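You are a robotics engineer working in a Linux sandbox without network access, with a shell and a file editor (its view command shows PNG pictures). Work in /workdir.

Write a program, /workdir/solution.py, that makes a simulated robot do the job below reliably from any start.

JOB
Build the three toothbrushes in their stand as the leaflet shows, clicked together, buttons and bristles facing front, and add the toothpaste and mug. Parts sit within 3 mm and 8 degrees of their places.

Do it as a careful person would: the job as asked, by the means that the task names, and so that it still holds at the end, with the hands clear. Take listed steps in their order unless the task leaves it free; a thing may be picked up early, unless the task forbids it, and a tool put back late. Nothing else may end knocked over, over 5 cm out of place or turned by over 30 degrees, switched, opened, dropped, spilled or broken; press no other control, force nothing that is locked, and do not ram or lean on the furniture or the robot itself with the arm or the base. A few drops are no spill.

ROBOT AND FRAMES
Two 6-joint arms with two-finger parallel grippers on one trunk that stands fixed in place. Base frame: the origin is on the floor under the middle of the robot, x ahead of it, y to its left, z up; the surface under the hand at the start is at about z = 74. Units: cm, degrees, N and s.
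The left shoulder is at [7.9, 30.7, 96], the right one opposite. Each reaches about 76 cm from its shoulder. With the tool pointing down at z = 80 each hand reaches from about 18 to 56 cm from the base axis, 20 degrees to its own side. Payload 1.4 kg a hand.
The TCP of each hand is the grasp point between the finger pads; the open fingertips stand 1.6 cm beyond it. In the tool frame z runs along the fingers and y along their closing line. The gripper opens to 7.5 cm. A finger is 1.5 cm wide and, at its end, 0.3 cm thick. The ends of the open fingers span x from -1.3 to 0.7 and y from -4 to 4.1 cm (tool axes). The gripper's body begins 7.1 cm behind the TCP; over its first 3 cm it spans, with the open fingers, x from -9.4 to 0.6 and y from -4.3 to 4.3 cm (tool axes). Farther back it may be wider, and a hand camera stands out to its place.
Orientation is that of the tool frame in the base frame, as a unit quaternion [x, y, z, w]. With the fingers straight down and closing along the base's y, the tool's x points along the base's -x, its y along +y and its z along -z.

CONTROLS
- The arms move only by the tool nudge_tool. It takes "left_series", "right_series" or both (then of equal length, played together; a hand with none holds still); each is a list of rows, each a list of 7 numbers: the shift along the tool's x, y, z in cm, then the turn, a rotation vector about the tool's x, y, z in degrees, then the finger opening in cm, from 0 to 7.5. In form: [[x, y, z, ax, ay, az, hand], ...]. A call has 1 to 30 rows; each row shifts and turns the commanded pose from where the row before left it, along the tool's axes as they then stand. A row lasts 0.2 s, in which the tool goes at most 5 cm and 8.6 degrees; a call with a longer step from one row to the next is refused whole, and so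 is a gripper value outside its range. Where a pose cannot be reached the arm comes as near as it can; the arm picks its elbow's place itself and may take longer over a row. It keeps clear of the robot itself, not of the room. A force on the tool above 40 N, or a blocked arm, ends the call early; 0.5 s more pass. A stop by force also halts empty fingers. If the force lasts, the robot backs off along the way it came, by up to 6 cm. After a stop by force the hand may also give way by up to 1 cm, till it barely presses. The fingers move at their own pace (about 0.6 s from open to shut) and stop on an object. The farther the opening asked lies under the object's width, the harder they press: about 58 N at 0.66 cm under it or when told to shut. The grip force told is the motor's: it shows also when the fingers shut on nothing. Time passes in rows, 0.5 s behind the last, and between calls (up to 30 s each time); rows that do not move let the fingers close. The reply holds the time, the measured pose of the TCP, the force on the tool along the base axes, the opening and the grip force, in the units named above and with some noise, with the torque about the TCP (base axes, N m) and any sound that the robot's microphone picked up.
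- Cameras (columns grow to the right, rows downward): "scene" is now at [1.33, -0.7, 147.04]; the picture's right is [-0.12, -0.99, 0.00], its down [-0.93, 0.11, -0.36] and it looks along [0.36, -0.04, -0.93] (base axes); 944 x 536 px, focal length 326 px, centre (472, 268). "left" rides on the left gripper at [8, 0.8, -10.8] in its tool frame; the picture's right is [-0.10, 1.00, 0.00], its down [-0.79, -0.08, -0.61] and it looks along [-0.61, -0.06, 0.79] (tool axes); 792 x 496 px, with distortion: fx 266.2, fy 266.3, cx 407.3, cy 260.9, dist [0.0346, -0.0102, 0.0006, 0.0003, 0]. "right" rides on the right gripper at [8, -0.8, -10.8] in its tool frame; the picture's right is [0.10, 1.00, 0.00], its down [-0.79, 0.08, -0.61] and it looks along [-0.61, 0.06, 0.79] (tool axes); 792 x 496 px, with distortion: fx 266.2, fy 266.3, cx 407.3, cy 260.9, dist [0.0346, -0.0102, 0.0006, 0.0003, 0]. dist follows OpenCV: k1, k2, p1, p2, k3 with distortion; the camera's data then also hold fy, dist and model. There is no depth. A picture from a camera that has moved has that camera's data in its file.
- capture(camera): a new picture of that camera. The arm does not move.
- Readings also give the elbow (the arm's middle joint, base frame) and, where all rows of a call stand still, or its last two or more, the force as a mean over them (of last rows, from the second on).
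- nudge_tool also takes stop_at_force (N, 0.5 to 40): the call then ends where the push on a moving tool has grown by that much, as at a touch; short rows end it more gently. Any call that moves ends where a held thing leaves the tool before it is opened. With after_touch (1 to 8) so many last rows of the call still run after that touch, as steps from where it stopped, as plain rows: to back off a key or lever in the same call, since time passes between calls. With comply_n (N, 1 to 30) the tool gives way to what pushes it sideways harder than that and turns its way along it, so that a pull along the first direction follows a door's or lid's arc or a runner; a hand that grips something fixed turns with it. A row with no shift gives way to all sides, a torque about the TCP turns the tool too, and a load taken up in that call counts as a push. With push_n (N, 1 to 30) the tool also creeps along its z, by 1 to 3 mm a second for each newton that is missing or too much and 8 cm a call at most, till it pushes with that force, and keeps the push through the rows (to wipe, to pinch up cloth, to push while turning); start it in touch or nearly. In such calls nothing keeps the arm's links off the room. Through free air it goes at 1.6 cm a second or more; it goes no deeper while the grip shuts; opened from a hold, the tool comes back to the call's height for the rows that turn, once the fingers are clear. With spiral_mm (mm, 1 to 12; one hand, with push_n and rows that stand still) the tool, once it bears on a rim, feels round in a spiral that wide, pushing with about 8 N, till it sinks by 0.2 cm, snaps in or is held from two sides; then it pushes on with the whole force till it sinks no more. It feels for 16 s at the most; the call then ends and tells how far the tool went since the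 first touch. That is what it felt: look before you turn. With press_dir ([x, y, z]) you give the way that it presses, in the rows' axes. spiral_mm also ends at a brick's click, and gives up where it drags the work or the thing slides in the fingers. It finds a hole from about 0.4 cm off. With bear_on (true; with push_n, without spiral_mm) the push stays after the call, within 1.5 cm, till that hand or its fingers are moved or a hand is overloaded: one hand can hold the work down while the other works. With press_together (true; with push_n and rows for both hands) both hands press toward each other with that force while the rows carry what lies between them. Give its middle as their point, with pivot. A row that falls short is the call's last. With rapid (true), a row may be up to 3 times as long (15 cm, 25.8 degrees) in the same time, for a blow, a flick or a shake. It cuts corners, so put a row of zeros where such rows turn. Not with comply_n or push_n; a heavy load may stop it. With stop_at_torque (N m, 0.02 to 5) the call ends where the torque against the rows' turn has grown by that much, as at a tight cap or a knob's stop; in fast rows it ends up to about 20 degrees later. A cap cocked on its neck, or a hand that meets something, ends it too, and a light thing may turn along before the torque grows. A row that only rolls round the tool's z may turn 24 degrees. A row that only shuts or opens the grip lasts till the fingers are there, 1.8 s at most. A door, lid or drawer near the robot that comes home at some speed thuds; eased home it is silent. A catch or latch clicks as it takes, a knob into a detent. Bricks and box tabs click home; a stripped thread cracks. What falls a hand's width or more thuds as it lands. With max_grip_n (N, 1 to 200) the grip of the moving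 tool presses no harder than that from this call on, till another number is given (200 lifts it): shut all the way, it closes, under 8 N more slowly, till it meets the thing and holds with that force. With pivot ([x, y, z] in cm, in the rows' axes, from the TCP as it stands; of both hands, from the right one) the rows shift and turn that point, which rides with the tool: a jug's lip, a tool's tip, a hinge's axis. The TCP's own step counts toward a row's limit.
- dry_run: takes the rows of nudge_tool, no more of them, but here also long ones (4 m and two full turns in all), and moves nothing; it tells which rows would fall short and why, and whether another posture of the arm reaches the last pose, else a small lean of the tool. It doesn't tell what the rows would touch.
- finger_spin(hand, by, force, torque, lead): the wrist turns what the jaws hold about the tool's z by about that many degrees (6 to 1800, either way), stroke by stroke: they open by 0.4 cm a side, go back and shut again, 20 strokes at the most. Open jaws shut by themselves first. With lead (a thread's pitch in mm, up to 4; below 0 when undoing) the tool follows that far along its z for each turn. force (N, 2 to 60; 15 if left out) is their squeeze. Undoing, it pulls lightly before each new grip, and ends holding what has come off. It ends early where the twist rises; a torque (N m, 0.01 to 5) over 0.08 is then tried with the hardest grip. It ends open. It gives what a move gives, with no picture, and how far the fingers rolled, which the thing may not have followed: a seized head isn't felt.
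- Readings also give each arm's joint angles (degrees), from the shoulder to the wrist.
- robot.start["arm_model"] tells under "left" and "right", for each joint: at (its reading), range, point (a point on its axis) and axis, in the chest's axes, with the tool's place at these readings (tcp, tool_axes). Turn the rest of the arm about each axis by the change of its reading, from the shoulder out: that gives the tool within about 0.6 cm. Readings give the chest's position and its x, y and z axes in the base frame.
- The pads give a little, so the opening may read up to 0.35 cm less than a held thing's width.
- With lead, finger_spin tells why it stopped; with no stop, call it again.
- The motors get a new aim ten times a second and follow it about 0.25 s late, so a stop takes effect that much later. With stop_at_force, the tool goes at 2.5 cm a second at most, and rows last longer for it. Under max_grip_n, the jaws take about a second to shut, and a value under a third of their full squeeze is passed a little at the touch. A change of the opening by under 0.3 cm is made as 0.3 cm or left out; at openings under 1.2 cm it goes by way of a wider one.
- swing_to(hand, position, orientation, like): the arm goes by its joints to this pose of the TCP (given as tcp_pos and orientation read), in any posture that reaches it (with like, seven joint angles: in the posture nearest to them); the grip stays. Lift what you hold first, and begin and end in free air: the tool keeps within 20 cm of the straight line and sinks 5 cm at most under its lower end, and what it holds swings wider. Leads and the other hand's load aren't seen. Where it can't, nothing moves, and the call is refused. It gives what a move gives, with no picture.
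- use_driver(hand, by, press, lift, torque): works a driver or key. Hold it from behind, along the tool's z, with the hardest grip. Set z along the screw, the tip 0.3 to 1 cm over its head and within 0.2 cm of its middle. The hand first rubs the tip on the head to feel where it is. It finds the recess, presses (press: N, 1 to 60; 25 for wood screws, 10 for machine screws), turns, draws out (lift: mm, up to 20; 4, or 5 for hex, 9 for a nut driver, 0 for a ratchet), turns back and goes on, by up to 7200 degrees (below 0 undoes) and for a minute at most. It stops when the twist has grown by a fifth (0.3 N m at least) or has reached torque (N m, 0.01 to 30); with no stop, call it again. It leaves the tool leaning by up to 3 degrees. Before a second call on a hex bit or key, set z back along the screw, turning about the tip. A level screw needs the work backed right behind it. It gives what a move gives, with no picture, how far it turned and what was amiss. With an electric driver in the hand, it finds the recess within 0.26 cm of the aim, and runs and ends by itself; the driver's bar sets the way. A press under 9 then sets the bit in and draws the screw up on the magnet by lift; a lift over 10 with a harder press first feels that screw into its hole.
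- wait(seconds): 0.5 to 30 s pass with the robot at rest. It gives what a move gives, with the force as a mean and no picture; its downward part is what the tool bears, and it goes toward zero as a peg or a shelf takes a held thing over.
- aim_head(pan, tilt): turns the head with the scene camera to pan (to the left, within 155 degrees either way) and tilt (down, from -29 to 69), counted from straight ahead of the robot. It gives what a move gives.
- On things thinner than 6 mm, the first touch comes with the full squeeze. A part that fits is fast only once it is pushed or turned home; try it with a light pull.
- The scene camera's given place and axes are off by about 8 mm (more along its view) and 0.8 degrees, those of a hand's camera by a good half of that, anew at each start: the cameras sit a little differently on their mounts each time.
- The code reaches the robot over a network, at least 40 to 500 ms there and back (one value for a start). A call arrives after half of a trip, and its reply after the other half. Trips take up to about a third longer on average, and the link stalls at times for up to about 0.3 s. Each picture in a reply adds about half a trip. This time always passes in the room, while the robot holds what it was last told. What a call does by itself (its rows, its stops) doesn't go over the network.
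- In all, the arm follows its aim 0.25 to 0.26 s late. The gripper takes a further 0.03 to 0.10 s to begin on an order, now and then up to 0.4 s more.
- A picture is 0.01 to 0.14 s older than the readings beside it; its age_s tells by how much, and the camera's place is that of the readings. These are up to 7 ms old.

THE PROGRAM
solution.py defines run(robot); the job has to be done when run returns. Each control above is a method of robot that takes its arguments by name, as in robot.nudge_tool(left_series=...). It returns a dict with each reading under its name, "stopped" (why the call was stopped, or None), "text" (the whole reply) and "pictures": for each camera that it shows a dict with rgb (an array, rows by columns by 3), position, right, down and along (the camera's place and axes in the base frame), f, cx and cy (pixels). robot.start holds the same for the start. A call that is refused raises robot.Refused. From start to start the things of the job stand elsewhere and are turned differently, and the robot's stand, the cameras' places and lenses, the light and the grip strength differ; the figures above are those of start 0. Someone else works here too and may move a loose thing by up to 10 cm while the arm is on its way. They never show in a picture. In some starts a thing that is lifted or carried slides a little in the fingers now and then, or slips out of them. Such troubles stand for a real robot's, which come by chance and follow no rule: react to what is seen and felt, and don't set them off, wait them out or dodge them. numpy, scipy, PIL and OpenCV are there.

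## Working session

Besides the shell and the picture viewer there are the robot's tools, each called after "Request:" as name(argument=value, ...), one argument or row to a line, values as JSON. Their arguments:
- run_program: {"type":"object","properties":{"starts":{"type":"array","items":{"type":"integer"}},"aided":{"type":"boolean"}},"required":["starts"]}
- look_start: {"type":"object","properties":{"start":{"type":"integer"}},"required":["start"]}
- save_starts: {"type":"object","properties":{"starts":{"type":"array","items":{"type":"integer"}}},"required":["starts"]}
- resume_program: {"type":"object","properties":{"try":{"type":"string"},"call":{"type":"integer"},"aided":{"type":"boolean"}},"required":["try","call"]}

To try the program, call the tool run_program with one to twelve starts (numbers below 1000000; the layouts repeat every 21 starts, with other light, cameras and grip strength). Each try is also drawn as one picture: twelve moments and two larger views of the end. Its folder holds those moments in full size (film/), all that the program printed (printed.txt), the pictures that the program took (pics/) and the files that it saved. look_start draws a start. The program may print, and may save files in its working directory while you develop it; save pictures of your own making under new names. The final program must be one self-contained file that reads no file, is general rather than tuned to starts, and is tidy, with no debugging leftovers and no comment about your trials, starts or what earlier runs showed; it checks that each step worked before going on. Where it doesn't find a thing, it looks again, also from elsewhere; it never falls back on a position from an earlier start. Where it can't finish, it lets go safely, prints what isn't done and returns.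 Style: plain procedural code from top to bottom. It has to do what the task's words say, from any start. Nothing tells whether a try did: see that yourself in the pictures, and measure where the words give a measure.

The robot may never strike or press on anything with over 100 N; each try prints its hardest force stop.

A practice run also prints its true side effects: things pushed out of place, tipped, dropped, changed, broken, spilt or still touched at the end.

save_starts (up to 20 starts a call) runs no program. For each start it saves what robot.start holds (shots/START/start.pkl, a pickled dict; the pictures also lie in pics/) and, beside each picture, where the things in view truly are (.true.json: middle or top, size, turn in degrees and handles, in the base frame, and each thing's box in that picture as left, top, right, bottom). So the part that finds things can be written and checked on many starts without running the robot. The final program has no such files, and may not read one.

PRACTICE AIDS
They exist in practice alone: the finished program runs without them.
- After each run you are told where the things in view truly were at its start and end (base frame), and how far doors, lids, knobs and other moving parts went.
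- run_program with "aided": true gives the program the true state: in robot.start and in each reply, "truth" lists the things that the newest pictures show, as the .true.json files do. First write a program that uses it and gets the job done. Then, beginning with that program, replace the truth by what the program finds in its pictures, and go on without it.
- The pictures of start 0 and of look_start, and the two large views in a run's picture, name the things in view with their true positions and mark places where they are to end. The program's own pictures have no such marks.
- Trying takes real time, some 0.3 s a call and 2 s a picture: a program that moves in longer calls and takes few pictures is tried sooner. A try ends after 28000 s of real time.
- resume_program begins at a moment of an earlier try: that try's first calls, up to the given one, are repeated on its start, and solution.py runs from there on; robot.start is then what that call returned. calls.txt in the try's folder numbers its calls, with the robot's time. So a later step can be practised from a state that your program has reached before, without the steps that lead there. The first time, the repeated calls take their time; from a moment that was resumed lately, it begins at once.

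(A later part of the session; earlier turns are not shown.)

Request:
resume_program(
  try="042_start151",
  call=446,
  aided=true,
)

```text
start 151: the program ran to its end; ended at 1304 s after 93 calls; force stops 0; side effects: tooth paste is still touched; picture: runs/043_start151/film.png
truly, at the start (base frame, cm): toothbrush stand middle [47.1, -2.4, 75.4], turned 90.0 degrees; battery sleeve middle [24.1, 2.5, 76.4], turned 127.0 degrees; toothbrush battery middle [49.6, 46.2, 76.5], turned 149.0 degrees; battery sleeve middle [55.0, -1.4, 76.4], turned -4.0 degrees; toothbrush battery middle [32.1, -17.0, 76.5], turned 63.0 degrees; battery sleeve middle [30.9, 26.3, 76.4], turned -86.0 degrees; toothbrush battery middle [37.2, 10.9, 76.5], turned 168.0 degrees; toothpaste tube middle [55.9, 33.8, 80.3], turned 47.0 degrees; tooth mug middle [49.6, 22.4, 78.2], turned 54.0 degrees; motor unit middle [55.9, -33.2, 80.0], turned -87.0 degrees; brush head middle [49.1, -40.1, 78.5], turned -87.0 degrees; motor unit middle [56.3, -39.7, 80.0], turned -87.0 degrees; brush head middle [48.3, -27.1, 78.5], turned -87.0 degrees; motor unit middle [55.5, -26.7, 80.0], turned -87.0 degrees; brush head middle [48.7, -33.6, 78.5], turned -87.0 degrees; cell block middle [31.0, 12.0, 74.9], turned -90.0 degrees
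truly, at the end (base frame, cm): toothbrush stand middle [47.1, -2.4, 75.4], turned 90.0 degrees; battery sleeve middle [46.8, -15.9, 77.2], turned 75.0 degrees; battery sleeve middle [46.8, -9.6, 77.2], turned -15.0 degrees; battery sleeve middle [46.7, -3.4, 77.2], turned -45.0 degrees; toothpaste tube middle [46.3, 2.8, 85.0], turned -95.0 degrees; tooth mug middle [47.1, 10.1, 79.0], turned 41.0 degrees; motor unit middle [46.8, -15.9, 84.0], turned 91.0 degrees; brush head middle [47.0, -15.9, 91.1], turned 90.0 degrees; motor unit middle [46.8, -9.6, 84.0], turned 92.0 degrees; brush head middle [47.0, -9.6, 91.1], turned 90.0 degrees; motor unit middle [46.7, -3.4, 84.0], turned 92.0 degrees; brush head middle [46.9, -3.4, 91.1], turned 92.0 degrees; leaflet middle [68.8, 5.2, 87.3], turned -90.0 degrees; cell block middle [31.0, 12.0, 74.9], turned -90.0 degrees; peg board middle [52.1, -33.3, 75.3], turned -87.0 degrees
```

```bash
cd /workdir/dev; cat o1.txt | tail -60; echo ------; grep '^@\|SINK' /workdir/runs/043_start151/notes.txt | head -120
```

```text
844 [('/037_start90', 109, False, 'see_home', 8), ('039_start128', 168, False, 'see_home', 12), ('040_start132', 87, False, 'see_home', 8), ('042_start146', 72, False, 'line_up', 7)]
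------
@ high share 0.73 swing -0.3 roll -0.6 w 1.08 foot [-0.02 -0.41  2.03] base [ 0.13  0.1  -0.01] tilt 0.8 |true [-0.06  0.07 -0.02] z78.8 t1 y0
@ hover share 0.85 swing 1.7 roll -0.0 w 1.08 foot [-0.2  -0.06  0.91] base [ 0.09  0.13 -0.02] tilt 1.4 |true [-0.07 -0.16  0.01] z77.7 t1 y-1
@ ---- offset 0 0
  SINK 7 aim [ 0.08  0.14 -0.72] from [0.01 0.03 0.73] end [ 0.43  0.28 -0.22] 
@ low share 0.91 swing -0.4 roll -0.4 w 1.08 foot [ 0.6   0.07 -0.07] base [ 0.08  0.13 -0.02] tilt 1.4 |true [-0.16 -0.07 -0.02] z76.6 t3 y-2
@ high share 0.74 swing -0.0 roll -0.2 w 1.08 foot [ 0.66 -0.16  1.88] base [0.15 0.1  0.01] tilt 1.4 |true [-0.12 -0.05  0.02] z78.6 t3 y-2
@ hover share 0.88 swing -0.1 roll 0.0 w 1.08 foot [ 0.25 -0.19  0.63] base [ 0.02  0.22 -0.02] tilt 0.4 |true [-0.24 -0.17 -0.01] z77.4 t2 y-2
@ ---- offset -0.15 0
  SINK 14 aim [-0.13  0.22 -0.72] from [-0.12  0.27  0.9 ] end [ 0.25  0.39 -0.2 ] 
@ low share 0.87 swing -0.4 roll -0.2 w 1.08 foot [ 0.33  0.23 -0.08] base [ 0.11  0.11 -0.02] tilt 1.3 |true [-0.09 -0.08 -0.01] z76.6 t3 y-2
@ high share 0.73 swing -0.2 roll -0.1 w 1.08 foot [0.54 0.11 2.04] base [ 0.15  0.11 -0.03] tilt 1.7 |true [-0.06 -0.07 -0.  ] z78.7 t4 y-2
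@ hover share 0.80 swing -0.1 roll 0.1 w 1.08 foot [ 0.24 -0.06  0.91] base [0.08 0.12 0.  ] tilt 0.5 |true [-0.13 -0.13 -0.01] z77.6 t2 y-2
@ ---- offset -0.3 0
  SINK 21 aim [-0.22  0.12 -0.7 ] from [-0.18  0.02  0.83] end [-0.37  0.19 -0.85] 
@ low share 0.89 swing 0.3 roll 0.3 w 1.08 foot [-0.39  0.07 -0.79] base [0.1  0.12 0.04] tilt 0.5 |true [-0.07 -0.05 -0.06] z76.0 t2 y-2
@ high share 0.82 swing -0.3 roll -0.2 w 1.08 foot [-0.12  0.02  1.71] base [0.06 0.15 0.02] tilt 0.4 |true [-0.14 -0.07 -0.03] z78.5 t2 y-2
@ hover share 0.84 swing -0.1 roll 0.1 w 1.08 foot [0.07 0.13 0.93] base [0.11 0.14 0.02] tilt 0.5 |true [-0.12 -0.04  0.06] z77.7 t2 y-2
@ ---- offset -0.45 0
  SINK 28 aim [-0.35  0.14 -0.68] from [-0.18  0.11  0.95] end [-0.58  0.14 -0.69] 
@ low share 0.86 swing -0.7 roll 0.2 w 1.08 foot [-0.43  0.07 -0.58] base [ 0.16  0.11 -0.02] tilt 0.9 |true [-0.07 -0.06 -0.01] z76.1 t3 y-2
@ high share 0.81 swing -0.5 roll -0.1 w 1.08 foot [-0.25 -0.08  1.77] base [0.09 0.17 0.  ] tilt 1.3 |true [-0.1  -0.1   0.03] z78.5 t3 y-2
@ hover share 0.81 swing -0.1 roll -0.0 w 1.08 foot [ 0.18 -0.04  0.9 ] base [ 0.03  0.2  -0.02] tilt 0.4 |true [-0.15 -0.11  0.02] z77.6 t2 y-2
@ ---- offset -0.6 0
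  SINK 35 aim [-0.57  0.2  -0.72] from [-0.69  0.2   0.85] end [-0.56  0.13 -0.9 ] 
@ low share 0.86 swing -0.6 roll 0.2 w 1.08 foot [-0.53  0.08 -0.79] base [ 0.15  0.08 -0.  ] tilt 0.7 |true [-0.06 -0.04 -0.01] z75.9 t3 y-2
@ high share 0.79 swing -0.9 roll -0.1 w 1.08 foot [-0.18 -0.05  1.75] base [0.13 0.14 0.02] tilt 1.6 |true [-0.09 -0.02  0.03] z78.4 t4 y-2
@ hover share 0.83 swing -0.2 roll 0.0 w 1.08 foot [ 0.12 -0.08  0.69] base [ 0.07  0.17 -0.  ] tilt 0.3 |true [-0.1  -0.12  0.01] z77.4 t2 y-2
@ ---- offset 0.15 0
  SINK 42 aim [ 0.22  0.17 -0.7 ] from [0.28 0.15 0.99] end [ 0.6   0.47 -0.16] 
@ low share 0.79 swing -1.1 roll -0.4 w 1.08 foot [ 0.87  0.23 -0.06] base [0.04 0.16 0.01] tilt 1.9 |true [-0.11 -0.08  0.06] z76.6 t4 y-2
@ high share 0.72 swing -0.0 roll -0.1 w 1.08 foot [1.16 0.25 1.93] base [0.07 0.18 0.04] tilt 2.4 |true [-0.11 -0.01  0.03] z78.6 t4 y-2
@ hover share 0.82 swing -0.1 roll 0.1 w 1.06 foot [ 0.09 -0.07  0.7 ] base [ 0.05  0.17 -0.01] tilt 0.1 |true [-0.09 -0.07  0.01] z77.4 t2 y-2
@ ---- offset 0.3 0
  SINK 49 aim [ 0.34  0.17 -0.71] from [0.29 0.08 0.65] end [ 0.66  0.51 -0.14] 
@ low share 0.81 swing -0.3 roll -0.1 w 1.08 foot [ 0.84  0.26 -0.06] base [ 0.02  0.16 -0.02] tilt 1.2 |true [-0.12 -0.14  0.08] z76.6 t3 y-2
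@ high share 0.74 swing -0.1 roll -0.0 w 1.08 foot [0.95 0.35 2.08] base [0.08 0.13 0.02] tilt 1.8 |true [-0.13 -0.01  0.01] z78.8 t3 y-3
@ hover share 0.76 swing -0.0 roll -0.0 w 1.06 foot [ 0.16 -0.03  0.86] base [0.08 0.16 0.01] tilt 0.3 |true [-0.1  -0.07  0.04] z77.6 t2 y-2
@ ---- offset 0.45 0
  SINK 56 aim [ 0.53  0.16 -0.69] from [0.49 0.1  0.69] end [ 0.81  0.41 -0.22] 
@ low share 0.78 swing -0.6 roll -0.5 w 1.08 foot [ 1.1   0.12 -0.07] base [-0.04  0.18 -0.04] tilt 1.4 |true [-0.11 -0.18  0.11] z76.6 t3 y-4
@ high share 0.70 swing -1.6 roll -0.1 w 1.08 foot [1.36 0.15 1.87] base [0.1  0.14 0.04] tilt 3.1 |true [-0.08  0.14 -0.  ] z78.6 t3 y-4
@ hover share 0.67 swing -0.2 roll 0.0 w 1.08 foot [ 0.27 -0.02  0.97] base [0.09 0.17 0.02] tilt 0.5 |true [-0.09  0.11  0.01] z77.8 t1 y-3
@ ---- offset 0 1.5
  SINK 63 aim [ 0.08  1.66 -0.68] from [0.19 1.73 0.75] end [ 0.45  1.95 -0.12] 
@ low share 0.83 swing 1.9 roll 0.1 w 1.08 foot [ 0.2   1.77 -0.04] base [0.04 0.17 0.02] tilt 1.5 |true [-0.1  -0.09  0.02] z76.8 t1 y-3
@ high share 0.68 swing -0.3 roll -0.0 w 1.08 foot [0.35 1.55 1.71] base [0.03 0.23 0.08] tilt 1.1 |true [-0.14 -0.11  0.02] z78.5 t1 y-3
@ hover share 0.73 swing -0.0 roll -0.0 w 1.06 foot [0.09 0.04 0.99] base [ 0.03  0.16 -0.05] tilt 0.3 |true [-0.08 -0.09  0.16] z77.8 t1 y-4
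@ ---- offset -0.15 0.2
  SINK 70 aim [-0.12  0.36 -0.75] from [-0.08  0.5   0.93] end [-0.14  0.34 -0.65] 
@ low share 0.86 swing 0.9 roll 0.2 w 1.06 foot [-0.29  0.16 -0.64] base [0.12 0.15 0.04] tilt 0.9 |true [-0.06 -0.06 -0.  ] z76.2 t0 y-3
@ high share 0.69 swing -1.7 roll -0.2 w 1.06 foot [ 0.22 -0.07  1.84] base [ 0.01  0.19 -0.03] tilt 1.0 |true [-0.18 -0.07  0.09] z78.7 t1 y-3
@ hover share 0.79 swing 1.0 roll -0.0 w 1.06 foot [-0.13 -0.25  0.61] base [ 0.07  0.18 -0.01] tilt 0.9 |true [-0.14 -0.06  0.1 ] z77.5 t0 y-3
@ ---- offset -0.15 -0.2
  SINK 77 aim [-0.08 -0.03 -0.71] from [-0.13 -0.03  0.96] end [ 0.28  0.21 -0.21] 
@ low share 0.86 swing -1.3 roll -0.5 w 1.08 foot [ 0.58 -0.01 -0.13] base [ 0.08  0.15 -0.  ] tilt 2.2 |true [-0.06 -0.08  0.04] z76.6 t3 y-4
@ high share 0.67 swing -1.4 roll -0.1 w 1.08 foot [ 1.   -0.02  1.89] base [0.07 0.18 0.04] tilt 3.7 |true [-0.13  0.07  0.08] z78.6 t3 y-4
@ hover share 0.70 swing -0.1 roll 0.1 w 1.08 foot [ 0.34 -0.04  0.93] base [0.02 0.18 0.02] tilt 0.6 |true [-0.08  0.02  0.04] z77.8 t0 y-4
@ ---- offset -0.15 0.35
  SINK 84 aim [-0.13  0.53 -0.68] from [0.01 0.7  0.85] end [-0.24  0.44 -0.84] 
@ low share 0.81 swing 0.7 roll -0.3 w 1.06 foot [-0.33  0.21 -0.8 ] base [0.14 0.14 0.02] tilt 0.8 |true [-0.09 -0.07  0.08] z76.0 t1 y-5
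@ high share 0.72 swing -1.5 roll -0.1 w 1.06 foot [0.15 0.12 1.97] base [0.05 0.14 0.02] tilt 1.1 |true [-0.12  0.02  0.11] z78.8 t1 y-5
@ hover share 0.72 swing -0.2 roll -0.1 w 1.06 foot [ 0.12 -0.04  0.75] base [0.09 0.14 0.02] tilt 0.4 |true [-0.08  0.08  0.13] z77.6 t0 y-5
@ ---- offset -0.15 -0.35
  SINK 91 aim [-0.06 -0.22 -0.68] from [-0.09 -0.23  0.73] end [-0.04 -0.14 -0.45] 
@ low share 0.86 swing 0.5 roll 0.6 w 1.06 foot [-0.12 -0.2  -0.35] base [ 0.11  0.14 -0.01] tilt 1.1 |true [-0.12 -0.09  0.06] z76.5 t1 y-5
```

```bash
cd /workdir/dev; cat src/80_work.py
```

```text
# ---------------------------------------------------------------- taking a part

def pinch_height(held):
    """How far over its foot a part is between the finger pads."""
    return carry(inv(held), [[0, 0, 0.4]])[0, 2]


def shape_in_hand(thing, held):
    """A held part's shape: the tube gives between the fingers."""
    if thing["kind"] != "tube":
        return thing["shape"]
    squeeze = inv(held) @ np.diag([1, TUBE_SQUEEZE, 1, 1]) @ held
    return [solid(carry(squeeze, piece["points"]), piece["colour"]) for piece in thing["shape"]]


def see_load(world, arm, view):
    """Measures how the part sits in the hand. Returns whether it is still there.

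    A part that fits badly may have slid down or swung between the pads; that is believed only as
    far as the picture settles it.
    """
    thing, held = arm["load"]
    if arm["width"] < 0.4:
        return False
    blockers = [*in_the_way(world, view, thing), (view["tool"], shadow_shape(arm["width"]))]
    pose, shape = view["tool"] @ held, shape_in_hand(thing, held)
    yaw = 1 if thing["kind"] in ("motor", "tube") else 0.01
    frame = pose @ shift([0, 0, pinch_height(held)]) @ spin(2, yaw_of(inv(held) @ spin(2, 90)) - 90)
    best, spread = fit(view, shape, pose, [0.05, 0.15, 0.06, 2, 0.4, yaw], 0.6, blockers, frame), np.array(SLIP_SPREAD)
    for drop, swing in SLIPS * int(best["share"] < 0.88):
        slipped = lifted(frame, -drop) @ spin(1, swing)
        seen = fit(view, shape, slipped @ inv(frame) @ pose, spread, 1.0, blockers, slipped)
        if seen["count"]:
            step, doubt = step_between(frame, seen["pose"] @ inv(pose) @ frame), narrowed(spread, seen)
            seen["share"] -= 0.1 + 0.02 * drop + 0.007 * abs(step[4]) * doubt[4]
            if seen["share"] > best["share"] and doubt[2] < 0.16 and (frame[:3, :3] @ step[:3])[2] < 0.4:
                best = seen
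    if best["share"] > 0.35:
        arm["load"] = (thing, inv(view["tool"]) @ best["pose"])
    return True


def reach_for(world, thing, leg):
    """Brings the open fingers around a part, by sight. Returns the last picture, or None if that failed.

    A lying part may be lost in the fingers' shadow; it is then taken to be where it was last seen.
    """
    arm, expected = leg["arm"], thing["pose"]
    arm["leg"] = leg
    if not travel(world, arm, joints_for(arm, expected @ leg["clear"]), leg["opening"], settle=True):
        return None
    view = look(arm)
    on_peg = thing["pegged"] and see_board(world, view)
    if not see_part(world, view, thing, 0.9 if on_peg else 2.0):
        thing["rough"] = True
        relocate(world, view, thing)
        return None
    if norm((thing["pose"] - expected)[:3, 3]) > 2:
        return None
    way = [thing["pose"] @ leg["clear"]]
    for allowed in (1, 1, 1.5, 2.5):
        if not slide(arm, [*way, lifted(thing["pose"], -0.15 * fallen(thing)) @ leg["tool"]]):
            break
        view, way = look(arm), []
        if not (see_part(world, view, thing, 0.6, by_colour=False) or see_part(world, view, thing, 1.5) or lies(thing)):
            break
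        miss = step_between(lifted(thing["pose"], -0.15 * fallen(thing)) @ leg["tool"], view["tool"])
        if norm(miss[:3]) < 0.25 * allowed and norm(miss[3:]) < 3 * allowed:
            return view
    let_go(arm)
    return None


def take(world, thing, leg):
    """Grips a part and lifts it. Returns whether it is in the hand."""
    arm, view = leg["arm"], reach_for(world, thing, leg)
    if view is None:
        return False
    set_fingers(arm, 0, thing["force"])
    if fallen(thing):
        gripped = 0.65 * leg["width"] - 0.2 < arm["width"] < leg["width"] + 0.6
    else:
        gripped = abs(arm["width"] + 0.1 - leg["width"]) < 0.45
    if not gripped:
        thing["rough"] = not thing["pegged"]
        let_go(arm)
        return False
    held = inv(view["tool"]) @ thing["pose"]
    arm["load"] = (thing, shift([0, -carry(held, [[0, 0, pinch_height(held)]])[0, 1], 0]) @ held)
    thing["pegged"] = thing["clicked"] = arm["clicked"] = False
    slide(arm, [lifted(tool_at(arm), LIFT)], 1.0, False)
    if not see_load(world, arm, look(arm)):
        give_up_load(world, arm)
        return False
    short = LIFT - (tool_at(arm) @ arm["load"][1] - thing["pose"])[2, 3]
    if short > 1.1:
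        slide(arm, [lifted(tool_at(arm), short + 0.3)], 1.0, False)
    return True


def let_go(arm):
    """Opens the fingers and draws the hand clear of the part."""
    tool, leg = tool_at(arm), arm["leg"]
    play(arm, [arm["aim"]] * 3, leg["opening"])
    if arm["adrift"]:
        play(arm, arm["aim"] + tremor(np.linspace(3, 0, 7)))
        arm["lag"] = arm["aim"] - arm["joints"]
    arm["load"] = None
    slide(arm, [tool, tool @ inv(leg["tool"]) @ leg["clear"]], 1.5, False)


def give_up_load(world, arm):
    """Opens the fingers and draws the hand up after a part has slipped; the part has to be found again.

    The tube may still hang by its thin crimp, so where there is room the hand first goes down to its height.
    """
    thing, tip = arm["load"][0], carry(tool_at(arm), [[0, 0, 1.6]])[0]
    thing.update(pose=None, last_seen=tip, stalls=0)
    arm["load"] = None
    low = lifted(tool_at(arm), min(TABLE + SIZES["tube"][2] - tip[2], 0))
    if (thing["kind"] == "tube" and min(gap_to(other, [*tip[:2], TABLE]) for other in others(world)) > 2
            and least_gap(world, arm, joints_for(arm, low[None]), 0)[0] > 0.5):
        slide(arm, [low], 1.0, False)
    play(arm, [arm["aim"]] * 3, arm["leg"]["opening"])
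    slide(arm, [lifted(tool_at(arm), 5)], 1.5, False)


# ---------------------------------------------------------------- putting a part in its place

def see_seat(world, arm, view):
    """Where the held part's seat is as a hand's picture shows it, by the stand and the part below; or None."""
    thing, held = arm["load"]
    stand, base, seat = world["stand"], base_of(world, thing), seat_of(world, thing)
    load = (view["tool"] @ held, thing["shape"])
    frame = shift(carry(seat, [[0, 0, thing["rim"] - thing["home"]]])[0])
    spread = np.array([0.3, 0.3, 0.2, 0.3, 0.3, 0.4])
    seen = fit(view, stand["shape"], stand["pose"], spread, 1.0, [load, *in_the_way(world, view, thing, stand)], frame)
    error = np.eye(4)
    if seen["share"] > 0.55:
        error, spread = seen["pose"] @ inv(stand["pose"]), narrowed(spread, seen)
    if base is not None:
        pose, search = error @ seat_of(world, base), 0.3 + 2 * spread[:2].max()
        below = fit(view, base["shape"], pose, np.hypot(spread, [0.1, 0.1, 0.03, 0.3, 0.3, 1.5]), search,
                    [load, *in_the_way(world, view, thing, base)], error @ frame)
        if below["share"] > 0.45:
            return shift(((below["pose"] @ inv(pose) - np.eye(4)) @ error @ frame)[:3, 3]) @ error @ seat
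    return error @ seat if seen["share"] > 0.55 else None


def follow_stand(world, arm, view):
    """Looks for a stand that has shifted in a hand's picture, and gives it its new pose."""
    stand, (thing, held) = world["stand"], arm["load"]
    blockers = [(view["tool"] @ held, thing["shape"]), *in_the_way(world, view, thing, stand)]
    seen = fit(view, stand["shape"], stand["pose"], [1.5, 1.5, 0.2, 0.3, 0.3, 3], 3.0, blockers)
    if seen["share"] > 0.6 and seen["count"] > 60:
        move_slab(world, stand, upright([*seen["pose"][:2, 3], TABLE], yaw_of(seen["pose"])))


def foot_over(arm, seat):
    """The held part's foot beside its seat's axis (x, y) and over the table (z)."""
    thing, held = arm["load"]
    return (inv(seat) @ tool_at(arm) @ held)[:3, 3] + [0, 0, thing["home"]]


def tool_for(arm, seat, height):
    """The tool's pose that has the held part's foot on its seat's axis at a height over the table."""
    thing, held = arm["load"]
    return seat @ shift([0, 0, height - thing["home"]]) @ inv(held)


def can_seat(world, arm, seat):
    """Whether the hand has room to bring the part home as it now sits in the fingers."""
    thing = arm["load"][0]
    joints = joints_for(arm, tool_for(arm, seat, thing["release"])[None])
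    gaps = clearance(arm, joints, hand_balls(arm["width"]), others(world, thing, base_of(world, thing), world["stand"]))
    return joint_room(joints)[0] > 0 and gaps.min() > 0


def line_up(world, arm, turn, known):
    """Brings the held part close over its seat. Returns the seat's pose, or None if that failed.

    A seat that is out of view is taken to be where it is known to be, if it is.
    """
    thing, seats = arm["load"][0], []
    for number in range(2):
        view = look(arm)
        if not see_load(world, arm, view):
            return None
        seat = see_seat(world, arm, view)
        if seat is None or norm((seat - seat_of(world, thing))[:2, 3]) > 1.5:
            follow_stand(world, arm, view)
            seat = see_seat(world, arm, view)
        known = known if seat is None else seat @ turn
        if known is None or not can_seat(world, arm, seat_of(world, thing) @ turn):
            return None
        seats.append(known)
        if number == 0 and not slide(arm, [tool_for(arm, known, thing["hover"])]):
            return None
    return seats[1] @ motion(0.4 * step_between(seats[1], seats[0]))


def creep(arm, seat):
    """Lowers the held part under a light push for as long as it gives way. Returns where its foot ends.

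    The tube would swing under a push, so it is only lowered.
    """
    thing = arm["load"][0]
    height = thing["rim"]
    if thing["kind"] == "tube":
        sink(arm, tool_for(arm, seat, height - 1))
        return foot_over(arm, seat)
    for _ in range(3):
        sink(arm, tool_for(arm, seat, height - 0.3), 1.5)
        before, height = height, foot_over(arm, seat)[2]
        if not thing["rim"] - DEEP < height < before - 0.2 or arm["clicked"] or arm["adrift"]:
            break
    return foot_over(arm, seat)


def press_home(arm, seat):
    """Pushes the held part straight down, harder each time, until it snaps in. Returns whether it did."""
    home, newton = joints_for(arm, tool_for(arm, seat, arm["load"][0]["home"])) + arm["lag"], give(arm, 1)
    play(arm, np.linspace(arm["aim"], home + 3 * newton, 7)[1:])
    for push in PUSHES:
        if not arm["clicked"]:
            forces = np.linspace(3, push, 5)
            play(arm, home + np.outer([*forces, *forces[::-1]], newton), rapid=True)
    if not arm["adrift"]:
        play(arm, np.linspace(arm["aim"], home, 4)[1:])
    return arm["clicked"]


def try_spot(arm, seat, offset):
    """Lowers the held part at one spot over its seat and brings it home if it goes in. Returns whether it did."""
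    thing = arm["load"][0]
    guess = shift(spin(2, yaw_of(tool_at(arm) @ FINGERS_DOWN))[:3, :2] @ offset) @ seat
    way = [lifted(tool_at(arm), thing["hover"] - foot_over(arm, seat)[2]), tool_for(arm, guess, thing["hover"])]
    if not slide(arm, way) or arm["width"] < 0.4:
        return False
    foot = creep(arm, guess)
    beside = norm(foot[:2]) > 0.9 or (thing["kind"] == "head" and foot[2] < thing["rim"] - DEEP)
    if arm["width"] < 0.4 or ((foot[2] > thing["entered"] or beside) and not arm["clicked"]):
        return False
    found = guess @ shift([*foot[:2] / 3, 0])
    if thing["kind"] in PEG_ROWS:
        return press_home(arm, found)
    sink(arm, tool_for(arm, found, thing["release"]), 0.5)
    return foot_over(arm, seat)[2] < thing["release"] + 0.55


def back_out(arm, seat):
    """Lifts the held part straight up if it is low over its seat. Returns whether it is clear of the seat."""
    for _ in range(4):
        foot = foot_over(arm, seat)
        short = arm["load"][0]["hover"] + 1 - foot[2]
        if short < 0.7 or norm(foot[:2]) > 4:
            return True
        slide(arm, [lifted(tool_at(arm), short)], 1.0)
        if arm["adrift"]:
            anchor(arm)
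    return short < 1.5


def insert(world, thing, leg):
    """Carries the held part to its seat and puts it in. Returns the seat as this arm saw it, or None if that failed.

    The tube swings in the fingers when it meets the rim, so it is lined up anew each time. If it
    meets the rim lower than expected, it is nearer to the camera than it seemed, and is led ahead.
    """
    arm, is_tube, seat, lead = leg["arm"], thing["kind"] == "tube", None, 0
    over = tool_for(arm, seat_of(world, thing) @ leg["goal"], thing["hover"] + 1.3)
    if not travel(world, arm, joints_for(arm, over), settle=True):
        return None
    for offsets in TUBE_FEELS if is_tube else FEELS:
        seat = line_up(world, arm, leg["goal"], seat)
        if seat is None:
            return None
        for offset in offsets:
            if try_spot(arm, seat, offset + [lead, 0]):
                return seat
            if arm["width"] < 0.4:
                return None
            if arm["adrift"]:
                break
        lead = is_tube * np.clip(thing["rim"] - 0.08 - foot_over(arm, seat)[2], -0.3, 0.3)
        if not back_out(arm, seat):
            break
    return None


def set_down(world, arm, spot):
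    """Lowers the held part onto the table. Returns whether it got there."""
    thing = arm["load"][0]
    arrived = travel(world, arm, joints_for(arm, lifted(spot, 2.0) @ inv(arm["load"][1])), settle=True)
    if not arrived or not see_load(world, arm, look(arm)):
        return False
    held = arm["load"][1]
    slide(arm, [lifted(spot, 0.6) @ inv(held)])
    sink(arm, lifted(spot, -0.25) @ inv(held))
    pose, was_down = tool_at(arm) @ held, fallen(thing)
    if tilt_of(spot) > 45:
        thing.update(pose=pose, rough=True)
    else:
        thing.update(pose=upright([*pose[:2, 3], TABLE], yaw_of(pose)), yaw_doubt=180 if was_down else 2)
    return arm["width"] > 0.4


def put_aside(world, arm):
    """Sets the held part down on a free spot that the hand reaches with its present grip, or else where it came from.

    A part that doesn't come off its seat is left there.
    """
    thing, leg = arm["load"][0], arm["leg"]
    if not back_out(arm, seat_of(world, thing)):
        thing.update(pose=tool_at(arm) @ arm["load"][1], rough=True)
        return
    for _ in range(3):
        tool, spots = inv(arm["load"][1]), free_spots(world, thing, lies(thing))
        clear = tool @ inv(leg["tool"]) @ leg["clear"]
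        grip = dict(tool=tool[None], clear=clear[None], opening=np.array([leg["opening"]]))
        costs = grip_costs(world, thing, spots, grip, LIFT)[:, list(SIDE).index(arm["hand"]), 0]
        costs += norm(spots[:, :3, 3] - tool_at(arm)[:3, 3], axis=1) / 20
        spot = spots[costs.argmin()] if np.isfinite(costs).any() else thing["pose"]
        if set_down(world, arm, spot) or arm["width"] < 0.4:
            return
        thing["misses"].append((arm["hand"], spot @ tool))


def sits_right(world, thing):
    """Whether a part is all the way down in its seat, rightly turned, and has clicked if it has to."""
    step = step_between(seat_of(world, thing), thing["pose"])
    turned = thing["kind"] == "tube" and (thing["yaw_doubt"] > 6 or abs(wrap(step[5], 180)) > 5.5)
    return at_seat(world, thing) and (thing["clicked"] if thing["kind"] in PEG_ROWS else step[2] < 0.5 and not turned)


def see_home(world, arm, thing, error):
    """Checks by sight that a part that was let go in its seat has come to rest there.

    error is how far off this arm saw the seat.
    """
    view = look(arm)
    view.update(pose=inv(error) @ view["pose"], robot=[(inv(error) @ pose, shape) for pose, shape in view["robot"]])
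    thing["yaw_doubt"] = 4
    there = in_sleeve(world, view, thing) if thing["kind"] == "battery" else see_part(world, view, thing, 0.8)
    thing["rough"] = not there
    return there and sits_right(world, thing)


def face_front(world, head, leg):
    """Checks which way a finished brush faces, and twists it a little if two pictures agree that it is askew."""
    arm, seat = leg["arm"], head["pose"]
    views = [look(arm)]
    first, second = see_askew(world, views[0], head), None
    if first is None or not 5 < abs(first) < 20:
        return
    while second is None and len(views) < 4:
        views.append(look_at(world, head, carry(seat, [[0, 0, MARK_HEIGHTS["head"]]])[0], 4, (0, 15, 30), views))
        if views[-1] is None:
            return
        second = see_askew(world, views[-1], head)
    if second is None or abs(second - first) > 5 or abs(second) < 4:
        return
    head["pose"] = seat @ spin(2, first)
    make_room(world, arm)
    if reach_for(world, head, leg) is not None:
        set_fingers(arm, 0)
        slide(arm, [head["pose"] @ spin(2, -0.75 * first) @ inv(head["pose"]) @ tool_at(arm)])
        let_go(arm)
    head.update(pose=seat, rough=False)


def do_leg(world, thing, leg):
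    """Takes a part and brings it to its seat or to a spot on the table. Returns whether that got anywhere."""
    arm, start = leg["arm"], thing["pose"]
    make_room(world, arm)
    if not take(world, thing, leg):
        thing["misses"].append((arm["hand"], start @ leg["tool"]))
        return False
    survey(world)
    goal = seat_of(world, thing) @ leg["goal"] if leg["to_seat"] else leg["goal"]
    seat = insert(world, thing, leg) if leg["to_seat"] else None
    done = seat is not None if leg["to_seat"] else set_down(world, arm, goal)
    if not done and arm["width"] > 0.4:
        thing["misses"].append((arm["hand"], goal @ leg["tool"]))
        put_aside(world, arm)
    if not done and arm["width"] < 0.4:
        give_up_load(world, arm)
        return True
    let_go(arm)
    if seat is not None:
        thing.update(pose=seat_of(world, thing) @ leg["goal"], clicked=arm["clicked"])
        thing["placed"] = thing["clicked"] or see_home(world, arm, thing, seat @ inv(thing["pose"]))
    if thing["kind"] == "head" and thing["placed"]:
        face_front(world, thing, leg)
    return done
```

```bash
cd /workdir/dev; cat x12.py; echo ------; cat x12a.py; echo -----; cat mkres.py; echo ----; cat hooks.py; echo; cat log.py
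```

```text
def see_tube(world,arm,view,zs=0.02):
    thing,held=arm['load'];blockers=[*in_the_way(world,view,thing),(view['tool'],shadow_shape(arm['width']))]
    pose,shape=view['tool']@held,shape_in_hand(thing,held)
    frame=pose@shift([0,0,pinch_height(held)])@spin(2,yaw_of(inv(held)@spin(2,90))-90)
    best=best_fit(fit(view,shape,frame@spin(1,s)@inv(frame)@pose,[0.03,0.15,zs,2,4,1],k,blockers,frame@spin(1,s)) for s,k in((0,0),(0,1),(6,1),(-6,1)))
    arm['load']=(thing,inv(view['tool'])@best['pose']);return best['share'],step_between(frame,best['pose']@inv(pose)@frame)
def test(w,a):
    t=a['load'][0];S=seat_of(w,t)
    turn=min(spin(2,[0,180]),key=lambda s:norm(joints_for(a,tool_for(a,S@s,5))-GOAL))
    travel(w,a,joints_for(a,tool_for(a,S@turn,t['hover']+1.3)),settle=True)
    def see(tag):
        v=look(a);sh_,st=see_tube(w,a,v);s=see_seat(w,a,v)@turn;F=spin(2,-yaw_of(tool_at(a)@FINGERS_DOWN))[:3,:3]
        note(f'@ {tag} share {sh_:.2f} swing {st[4]:.1f} roll {st[3]:.1f} w {a["width"]} foot',F@((tool_at(a)@a['load'][1])[:3,3]-s[:3,3])-[0,0,2],'base',F@(s-S)[:3,3],f'tilt {tilt_of(tool_at(a)@a["load"][1]):.1f}',tr('tube',tool_at(a)@a['load'][1]));return s
    for f,l in OFFS:
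        s=see('high');slide(a,[tool_for(a,s,t['hover'])]);s=see('hover')
        g=shift(spin(2,yaw_of(tool_at(a)@FINGERS_DOWN))[:3,:2]@[f,l])@s
        slide(a,[tool_for(a,g,t['hover'])]);note('@ ---- offset',f,l)
        sink(a,tool_for(a,g,t['rim']-DEPTH));see('low');back_out(a,s)
------
GOAL=np.array([-29,40,70,52,-27,-55.]);DEPTH=0.7
OFFS=[(0,0),(-.15,0),(-.3,0),(-.45,0),(-.6,0),(.15,0),(.3,0),(.45,0),(0,1.5),(-.15,.2),(-.15,-.2),(-.15,.35),(-.15,-.35)]
-----
# mkres.py RUN CALL script.py : solution.py = lib + log + hooks + state of that look + script (defines test(world, arm))
import sys,pickle,base64,subprocess
from lg import *
L=load(sys.argv[1]);n=int(sys.argv[2]);e=[e for e in L if e['n']==n][0]
arms={h:[x for x in L if x['hand']==h and x['n']<=n][-1]['arm'] for h in SIDE}
blob=base64.b64encode(pickle.dumps(dict(e={k:e[k] for k in('hand','load','things','extra')},arms=arms))).decode()
open('_st.py','w').write(f'''
import base64 as _b
ST=_pk.loads(_b.b64decode("{blob}"))
def _go(robot):
    e=ST['e'];robot.start=dict(robot.start,pictures={{h:dict(position=[0,0,0],right=[1,0,0],down=[0,1,0],along=[0,0,1]) for h in SIDE}}) if 'left_joint angles' in robot.start else None
    if robot.start is None: robot.start=dict(robot.r.wait(seconds=0.5),pictures={{h:dict(position=[0,0,0],right=[1,0,0],down=[0,1,0],along=[0,0,1]) for h in SIDE}})
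    w=new_world(robot);w.update(table=e['extra']['table'],scene_error=e['extra']['scene_error'])
    for t,(k,c,p,placed),s in zip(w['things'],e['things'],e['extra']['state']): t.update(pose=p,placed=placed,pegged=s[0],yaw_doubt=s[1],rough=s[2],clicked=placed and k in PEG_ROWS,reachable=True)
    for a in w['arms']:
        q=a['joints'];a.update(ST['arms'][a['hand']],ready=True,joints=q)
        if a['hand']!=e['hand']: a.update(aim=q,adrift=True)
    a=[a for a in w['arms'] if a['hand']==e['hand']][0];CUR[0]=e['extra']['cur']
    if e['load']: a['load']=(w['things'][CUR[0]],e['load'][2])
    test(w,a)
_run=_go;FINAL=False
''')
subprocess.run(['python3','build.py','log.py','hooks.py','_st.py',sys.argv[3]])
----
# ---- development hooks
NAMES={'sleeve':'battery sleeve','battery':'toothbrush battery','motor':'motor unit','head':'brush head','tube':'toothpaste tube','mug':'tooth mug'}
TS=[None]
def tr(kind,p):
    T=TRUTH[0] or [];s=[t for t in T if t['name']=='toothbrush stand'];c=[t for t in T if t['name']==NAMES[kind]]
    if s: TS[0]=upright([*s[0]['centre'][:2],74],s[0]['yaw'])
    if not c or TS[0] is None or p is None: return ''
    S=W[0]['stand']['pose'];p=TS[0]@inv(upright([*S[:2,3],74],yaw_of(S)))@p;mid=carry(p,[[0,0,SIZES[kind][2]/2]])[0]
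    t=min(c,key=lambda t:norm(t['centre']-mid))
    return f"|true {t['centre']-mid} z{t['foot_top_z'][0]} t{t['tilt']}"+(f" y{wrap(t['yaw']-yaw_of(p),TURN_PERIOD[kind]):.0f}" if kind in TURN_PERIOD else '')
def nm(t): return t['kind']+'.'+t.get('hole',t['colour'])[0]
def sh(k=1): return ' '.join(f"{f['share']:.2f}" for f in LOG[-1]['fits'][-k:])
def hook(name,after=None,before=None):
    f=globals()[name]
    def g(*a,**k):
        b=before(*a) if before else None;r=f(*a,**k)
        if after: after(r,b,*a)
        return r
    globals()[name]=g
R=lambda:W[0]['robot']
def _dl(w,t,l):
    T=l['tool'];P=t['pose']@T
    note('==',nm(t),l['arm']['hand'],'head',round(yaw_of(P@FINGERS_DOWN)),'pitch',round(np.degrees(np.arcsin(-P[2,0]))),f"cost {l['cost']:.1f}",
      f"FALLEN rel {tilt_of(T@FINGERS_DOWN):.0f} level {T[2,3]:.1f} open {l['opening']:.1f}" if fallen(t) else '','' if l['to_seat'] else f"relay {l['goal'][:2,3]} tilt {tilt_of(l['goal']):.0f}",'call',R().n)
hook('do_leg',lambda r,b,w,t,l:note('  END',r,'placed',t['placed']),_dl)
def _wo(w,t): CUR[0]=[k for k,x in enumerate(w['things']) if x is t][0]
hook('work_on',lambda r,b,w,t:r or note('  STALL',nm(t),t['stalls']+1),_wo)
def ps(t): return None if t['pose'] is None else f"{middle_of(t)} tilt {tilt_of(t['pose']):.0f} to {np.degrees(np.arctan2(*t['pose'][1::-1,2])):.0f}"
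hook('inspect',lambda r,b,w,t:note('  INSPECT',R().n,nm(t),r,ps(t),tr(t['kind'],t['pose'])))
hook('see_turn',lambda r,b,w,v,t:note('  turn',R().n,nm(t),r and f"off {wrap(r[0]-yaw_of(w['stand']['pose'])):.1f} doubt {r[1]:.1f} "+tr(t['kind'],upright(t['pose'][:3,3],r[0]))))
hook('find_turn',lambda r,b,w,t:note('  TURN',R().n,nm(t),f"doubt {t['yaw_doubt']:.1f}",tr(t['kind'],t['pose'])))
hook('see_home',lambda r,b,w,a,t,e:note('  home' if r else '  NOT HOME',R().n))
hook('follow_stand',lambda r,b,w,a,v:note('  FOLLOW STAND',step_between(b,w['stand']['pose'])),lambda w,a,v:w['stand']['pose'])
hook('see_part',lambda r,b,w,v,t,s,*_:note('  see',R().n,r,sh(3),np.r_[(t['pose']-b)[:3,3],step_between(b,t['pose'])[5]],tr(t['kind'],t['pose'])),lambda w,v,t,s,*_:t['pose'])
hook('see_board',lambda r,b,w,v:note('  board',sh(),step_between(b,w['board']['pose'])[[0,1,5]]),lambda w,v:w['board']['pose'])
def _sl(r,h,w,a,v):
    t,n=a['load']
    if not r: return note('  LOAD GONE',R().n,a['width']) 
    F=upright([0,0,0],yaw_of(v['tool']@FINGERS_DOWN))[:3,:3].T
    note('  load',R().n,'w',a['width'],sh(11),'foot',F@(v['tool']@n-v['tool']@h)[:3,3],'rot',F@(v['tool']@h)[:3,:3]@step_between(h,n)[3:],tr(t['kind'],v['tool']@n))
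hook('see_load',_sl,lambda w,a,v:a['load'][1])
hook('see_seat',lambda r,b,w,a,v:note('  seat',sh(1+(base_of(w,a['load'][0]) is not None)),None if r is None else f"base {(r-seat_of(w,a['load'][0]))[:2,3]} foot {foot_over(a,r)-[0,0,a['load'][0]['rim']]}"),lambda w,a,v:w['stand']['pose'])
def _sk(r,b,a,t,*s):
    F=upright([0,0,0],yaw_of(t@FINGERS_DOWN))[:3,:3].T;th=a['load'][0];S=seat_of(W[0],th)
    rel=lambda T:F@((T@a['load'][1])[:3,3]-S[:3,3])+[0,0,th['home']-th['rim']]
    if norm(rel(t)[:2])>3: return note('  SINK',R().n,'short',(tool_at(a)-t)[:3,3])
    x=''
    if PEEK and th['kind']=='head':
        q=a['joints'];look(a);a['joints']=q
        x=[(k['name'][:5],k['centre'],k['foot_top_z'][0],k['tilt'],k['yaw']) for k in TRUTH[0] or [] if k['name'] in ('motor unit','brush head') and norm(np.array(k['centre'][:2])-S[:2,3])<2.5]
    note('  SINK',R().n,*s,'aim',rel(t),'from',rel(b),'end',rel(tool_at(a)),x)
PEEK=False;FINAL=True
hook('sink',_sk,lambda a,*_:tool_at(a))
hook('press_home',lambda r,b,a,s:note('  PRESS',r,'calls',R().n-b,'foot',foot_over(a,s)),lambda a,s:R().n)
hook('relocate',lambda r,b,w,v,t,*_:note('  RELOCATE',R().n,nm(t),r,ps(t),tr(t['kind'],t['pose'])))
hook('gone',lambda r,b,w,v,t,*_:r and note('  GONE',R().n,nm(t)))
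hook('look_for',None,lambda w,t:note('  SEARCH',nm(t)))
hook('take',lambda r,b,w,t,l:r or note('  TAKE FAILED width',l['arm']['width']))
hook('calibrate',lambda r,b,w,a:note('calibrated',a['hand'],a['ready'],len(a['sights']),R().n))
_run2=run
def run(robot):
    _run2(robot)
    if TRUTH[0] and FINAL:
        r=robot.capture(camera='scene');TRUTH[0]=r['truth']
        for t in W[0]['parts']: note('FINAL',nm(t),t['placed'],tr(t['kind'],seat_of(W[0],t)))
hook('set_fingers',lambda r,b,a,*_:note('  grip',R().n,a['width'],R().last[a['hand']+'_grip_force']))

hook('route',lambda r,b,w,a,g,o,k:(a['load'] or r[1].min()<1 or k>4) and note('  route' if k<4 and r[1].min()>.3 else '  ROUTE',R().n,k,'top',round(tool_at(a,r[0])[:,2,3].max()-74,1),'gaps',r[1][[0,r[1].argmin(),-1]]))
hook('can_seat',lambda r,b,*a:r or note('  CANNOT SEAT'))
hook('in_sleeve',lambda r,b,*a:note('  in sleeve',r,sh(2)))
hook('plan_early_leg',lambda r,b,w,t:r and note('  EARLY',nm(t)))
hook('put_aside',None,lambda *a:note('  PUT ASIDE'))
hook('back_out',lambda r,b,a,s:r or note('  STUCK ON SEAT'))
hook('face_front',lambda r,b,w,t,l:R().n-b>1 and note('  TWIST CHECK calls',R().n-b),lambda *a:R().n)
hook('see_askew',lambda r,b,w,v,t:note('  askew',R().n,nm(t),sh(),r and round(r,1),tr('head',t['pose'])))

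# ---- development logging
import pickle as _pk, time as _tm, sys as _sys, traceback as _tb
np.set_printoptions(precision=2,suppress=True,linewidth=200)
LOG=[];CUR=[None];TRUTH=[None];_F=open('notes.txt','w');_T0=_tm.time()
def note(*a): print(*a,file=_F,flush=True)
class Spy:
    def __init__(s,r): s.r=r;s.start=r.start;s.Refused=r.Refused;s.n=0;s.k=-1
    def __getattr__(s,k):
        f=getattr(s.r,k)
        def g(**kw):
            r=f(**kw);s.n+=1
            if k=='capture':
                s.k+=1;TRUTH[0]=r.get('truth');s.pic=r['pictures'][kw['camera']]
                if kw['camera']=='scene' and not hasattr(s,'saved') and TRUTH[0]: s.saved=1;_pk.dump(dict(pic=s.pic,truth=TRUTH[0]),open('scene.pkl','wb'))
            else:
                s.last=r
                extra=[l for l in r['text'].split('\n') if l and not l.startswith(('t:','stops so far','left_','right_','chest','head','left joints','right joints'))]
                if extra or r['stopped']: note('   #',s.n,'TEXT',str(extra)[:170])
            return r
        return g
_look=look
def look(arm):
    q=arm['joints'];v=_look(arm);R=arm['robot'];fr=_sys._getframe(1)
    LOG.append(dict(n=R.n,k=R.k,where=fr.f_code.co_name if fr.f_code.co_name!='look_at' else fr.f_back.f_code.co_name,hand=arm['hand'],pic={k:x for k,x in R.pic.items() if k!='rgb'},truth=TRUTH[0],read=q,
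       arm={k:arm[k] for k in('hand','joints','aim','lag','width','opening','mount','told_mount','model','doubt','wood')},extra=dict(table=W[0].get('table'),scene_error=W[0]['scene_error'],state=[(t['pegged'],t['yaw_doubt'],t['rough']) for t in W[0]['things']],cur=CUR[0]),load=arm['load'] and (arm['load'][0]['kind'],arm['load'][0]['colour'],arm['load'][1].copy()),
       things=[(t['kind'],t['colour'],None if t['pose'] is None else t['pose'].copy(),t['placed']) for t in W[0]['things']],fits=[]))
    v['n']=R.n;return v
_fit=fit
def fit(view,shape,pose,spread,search=0.0,blockers=(),frame=None):
    r=_fit(view,shape,pose,spread,search,blockers,frame)
    if LOG and view.get('n')==LOG[-1]['n'] and len(LOG[-1]['fits'])<16: LOG[-1]['fits'].append(dict(by=_sys._getframe(1).f_code.co_name,prior=pose,**{k:r[k] for k in('pose','share','count','found','blur') if k in r},**({'line':dict(pixels=r['line']['pixels'].astype(np.float32))} if 'line' in r else {})))
    return r
W=[None];_nw=new_world
def new_world(robot): W[0]=_nw(robot);return W[0]
_run=run
def run(robot):
    try: _run(Spy(robot))
    except Exception: note(_tb.format_exc());print(_tb.format_exc()[-600:])
    finally:
        note('real',round(_tm.time()-_T0),'cpu',round(_tm.process_time()));_pk.dump(LOG,open('log.pkl','wb'));_pk.dump(SCENES,open('scenes.pkl','wb'))
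_sv=scene_view;SCENES=[]
def scene_view(world):
    v=_sv(world);R=world['robot']
    SCENES.append(dict(n=R.n,k=R.k,view={k:x for k,x in v.items() if k not in('rgb','robot')},arms=[{k:a[k] for k in('hand','joints','model')} for a in world['arms']],truth=TRUTH[0],
       things=[(t['kind'],t['colour'],None if t['pose'] is None else t['pose'].copy(),t['placed']) for t in world['things']]))
    return v
```

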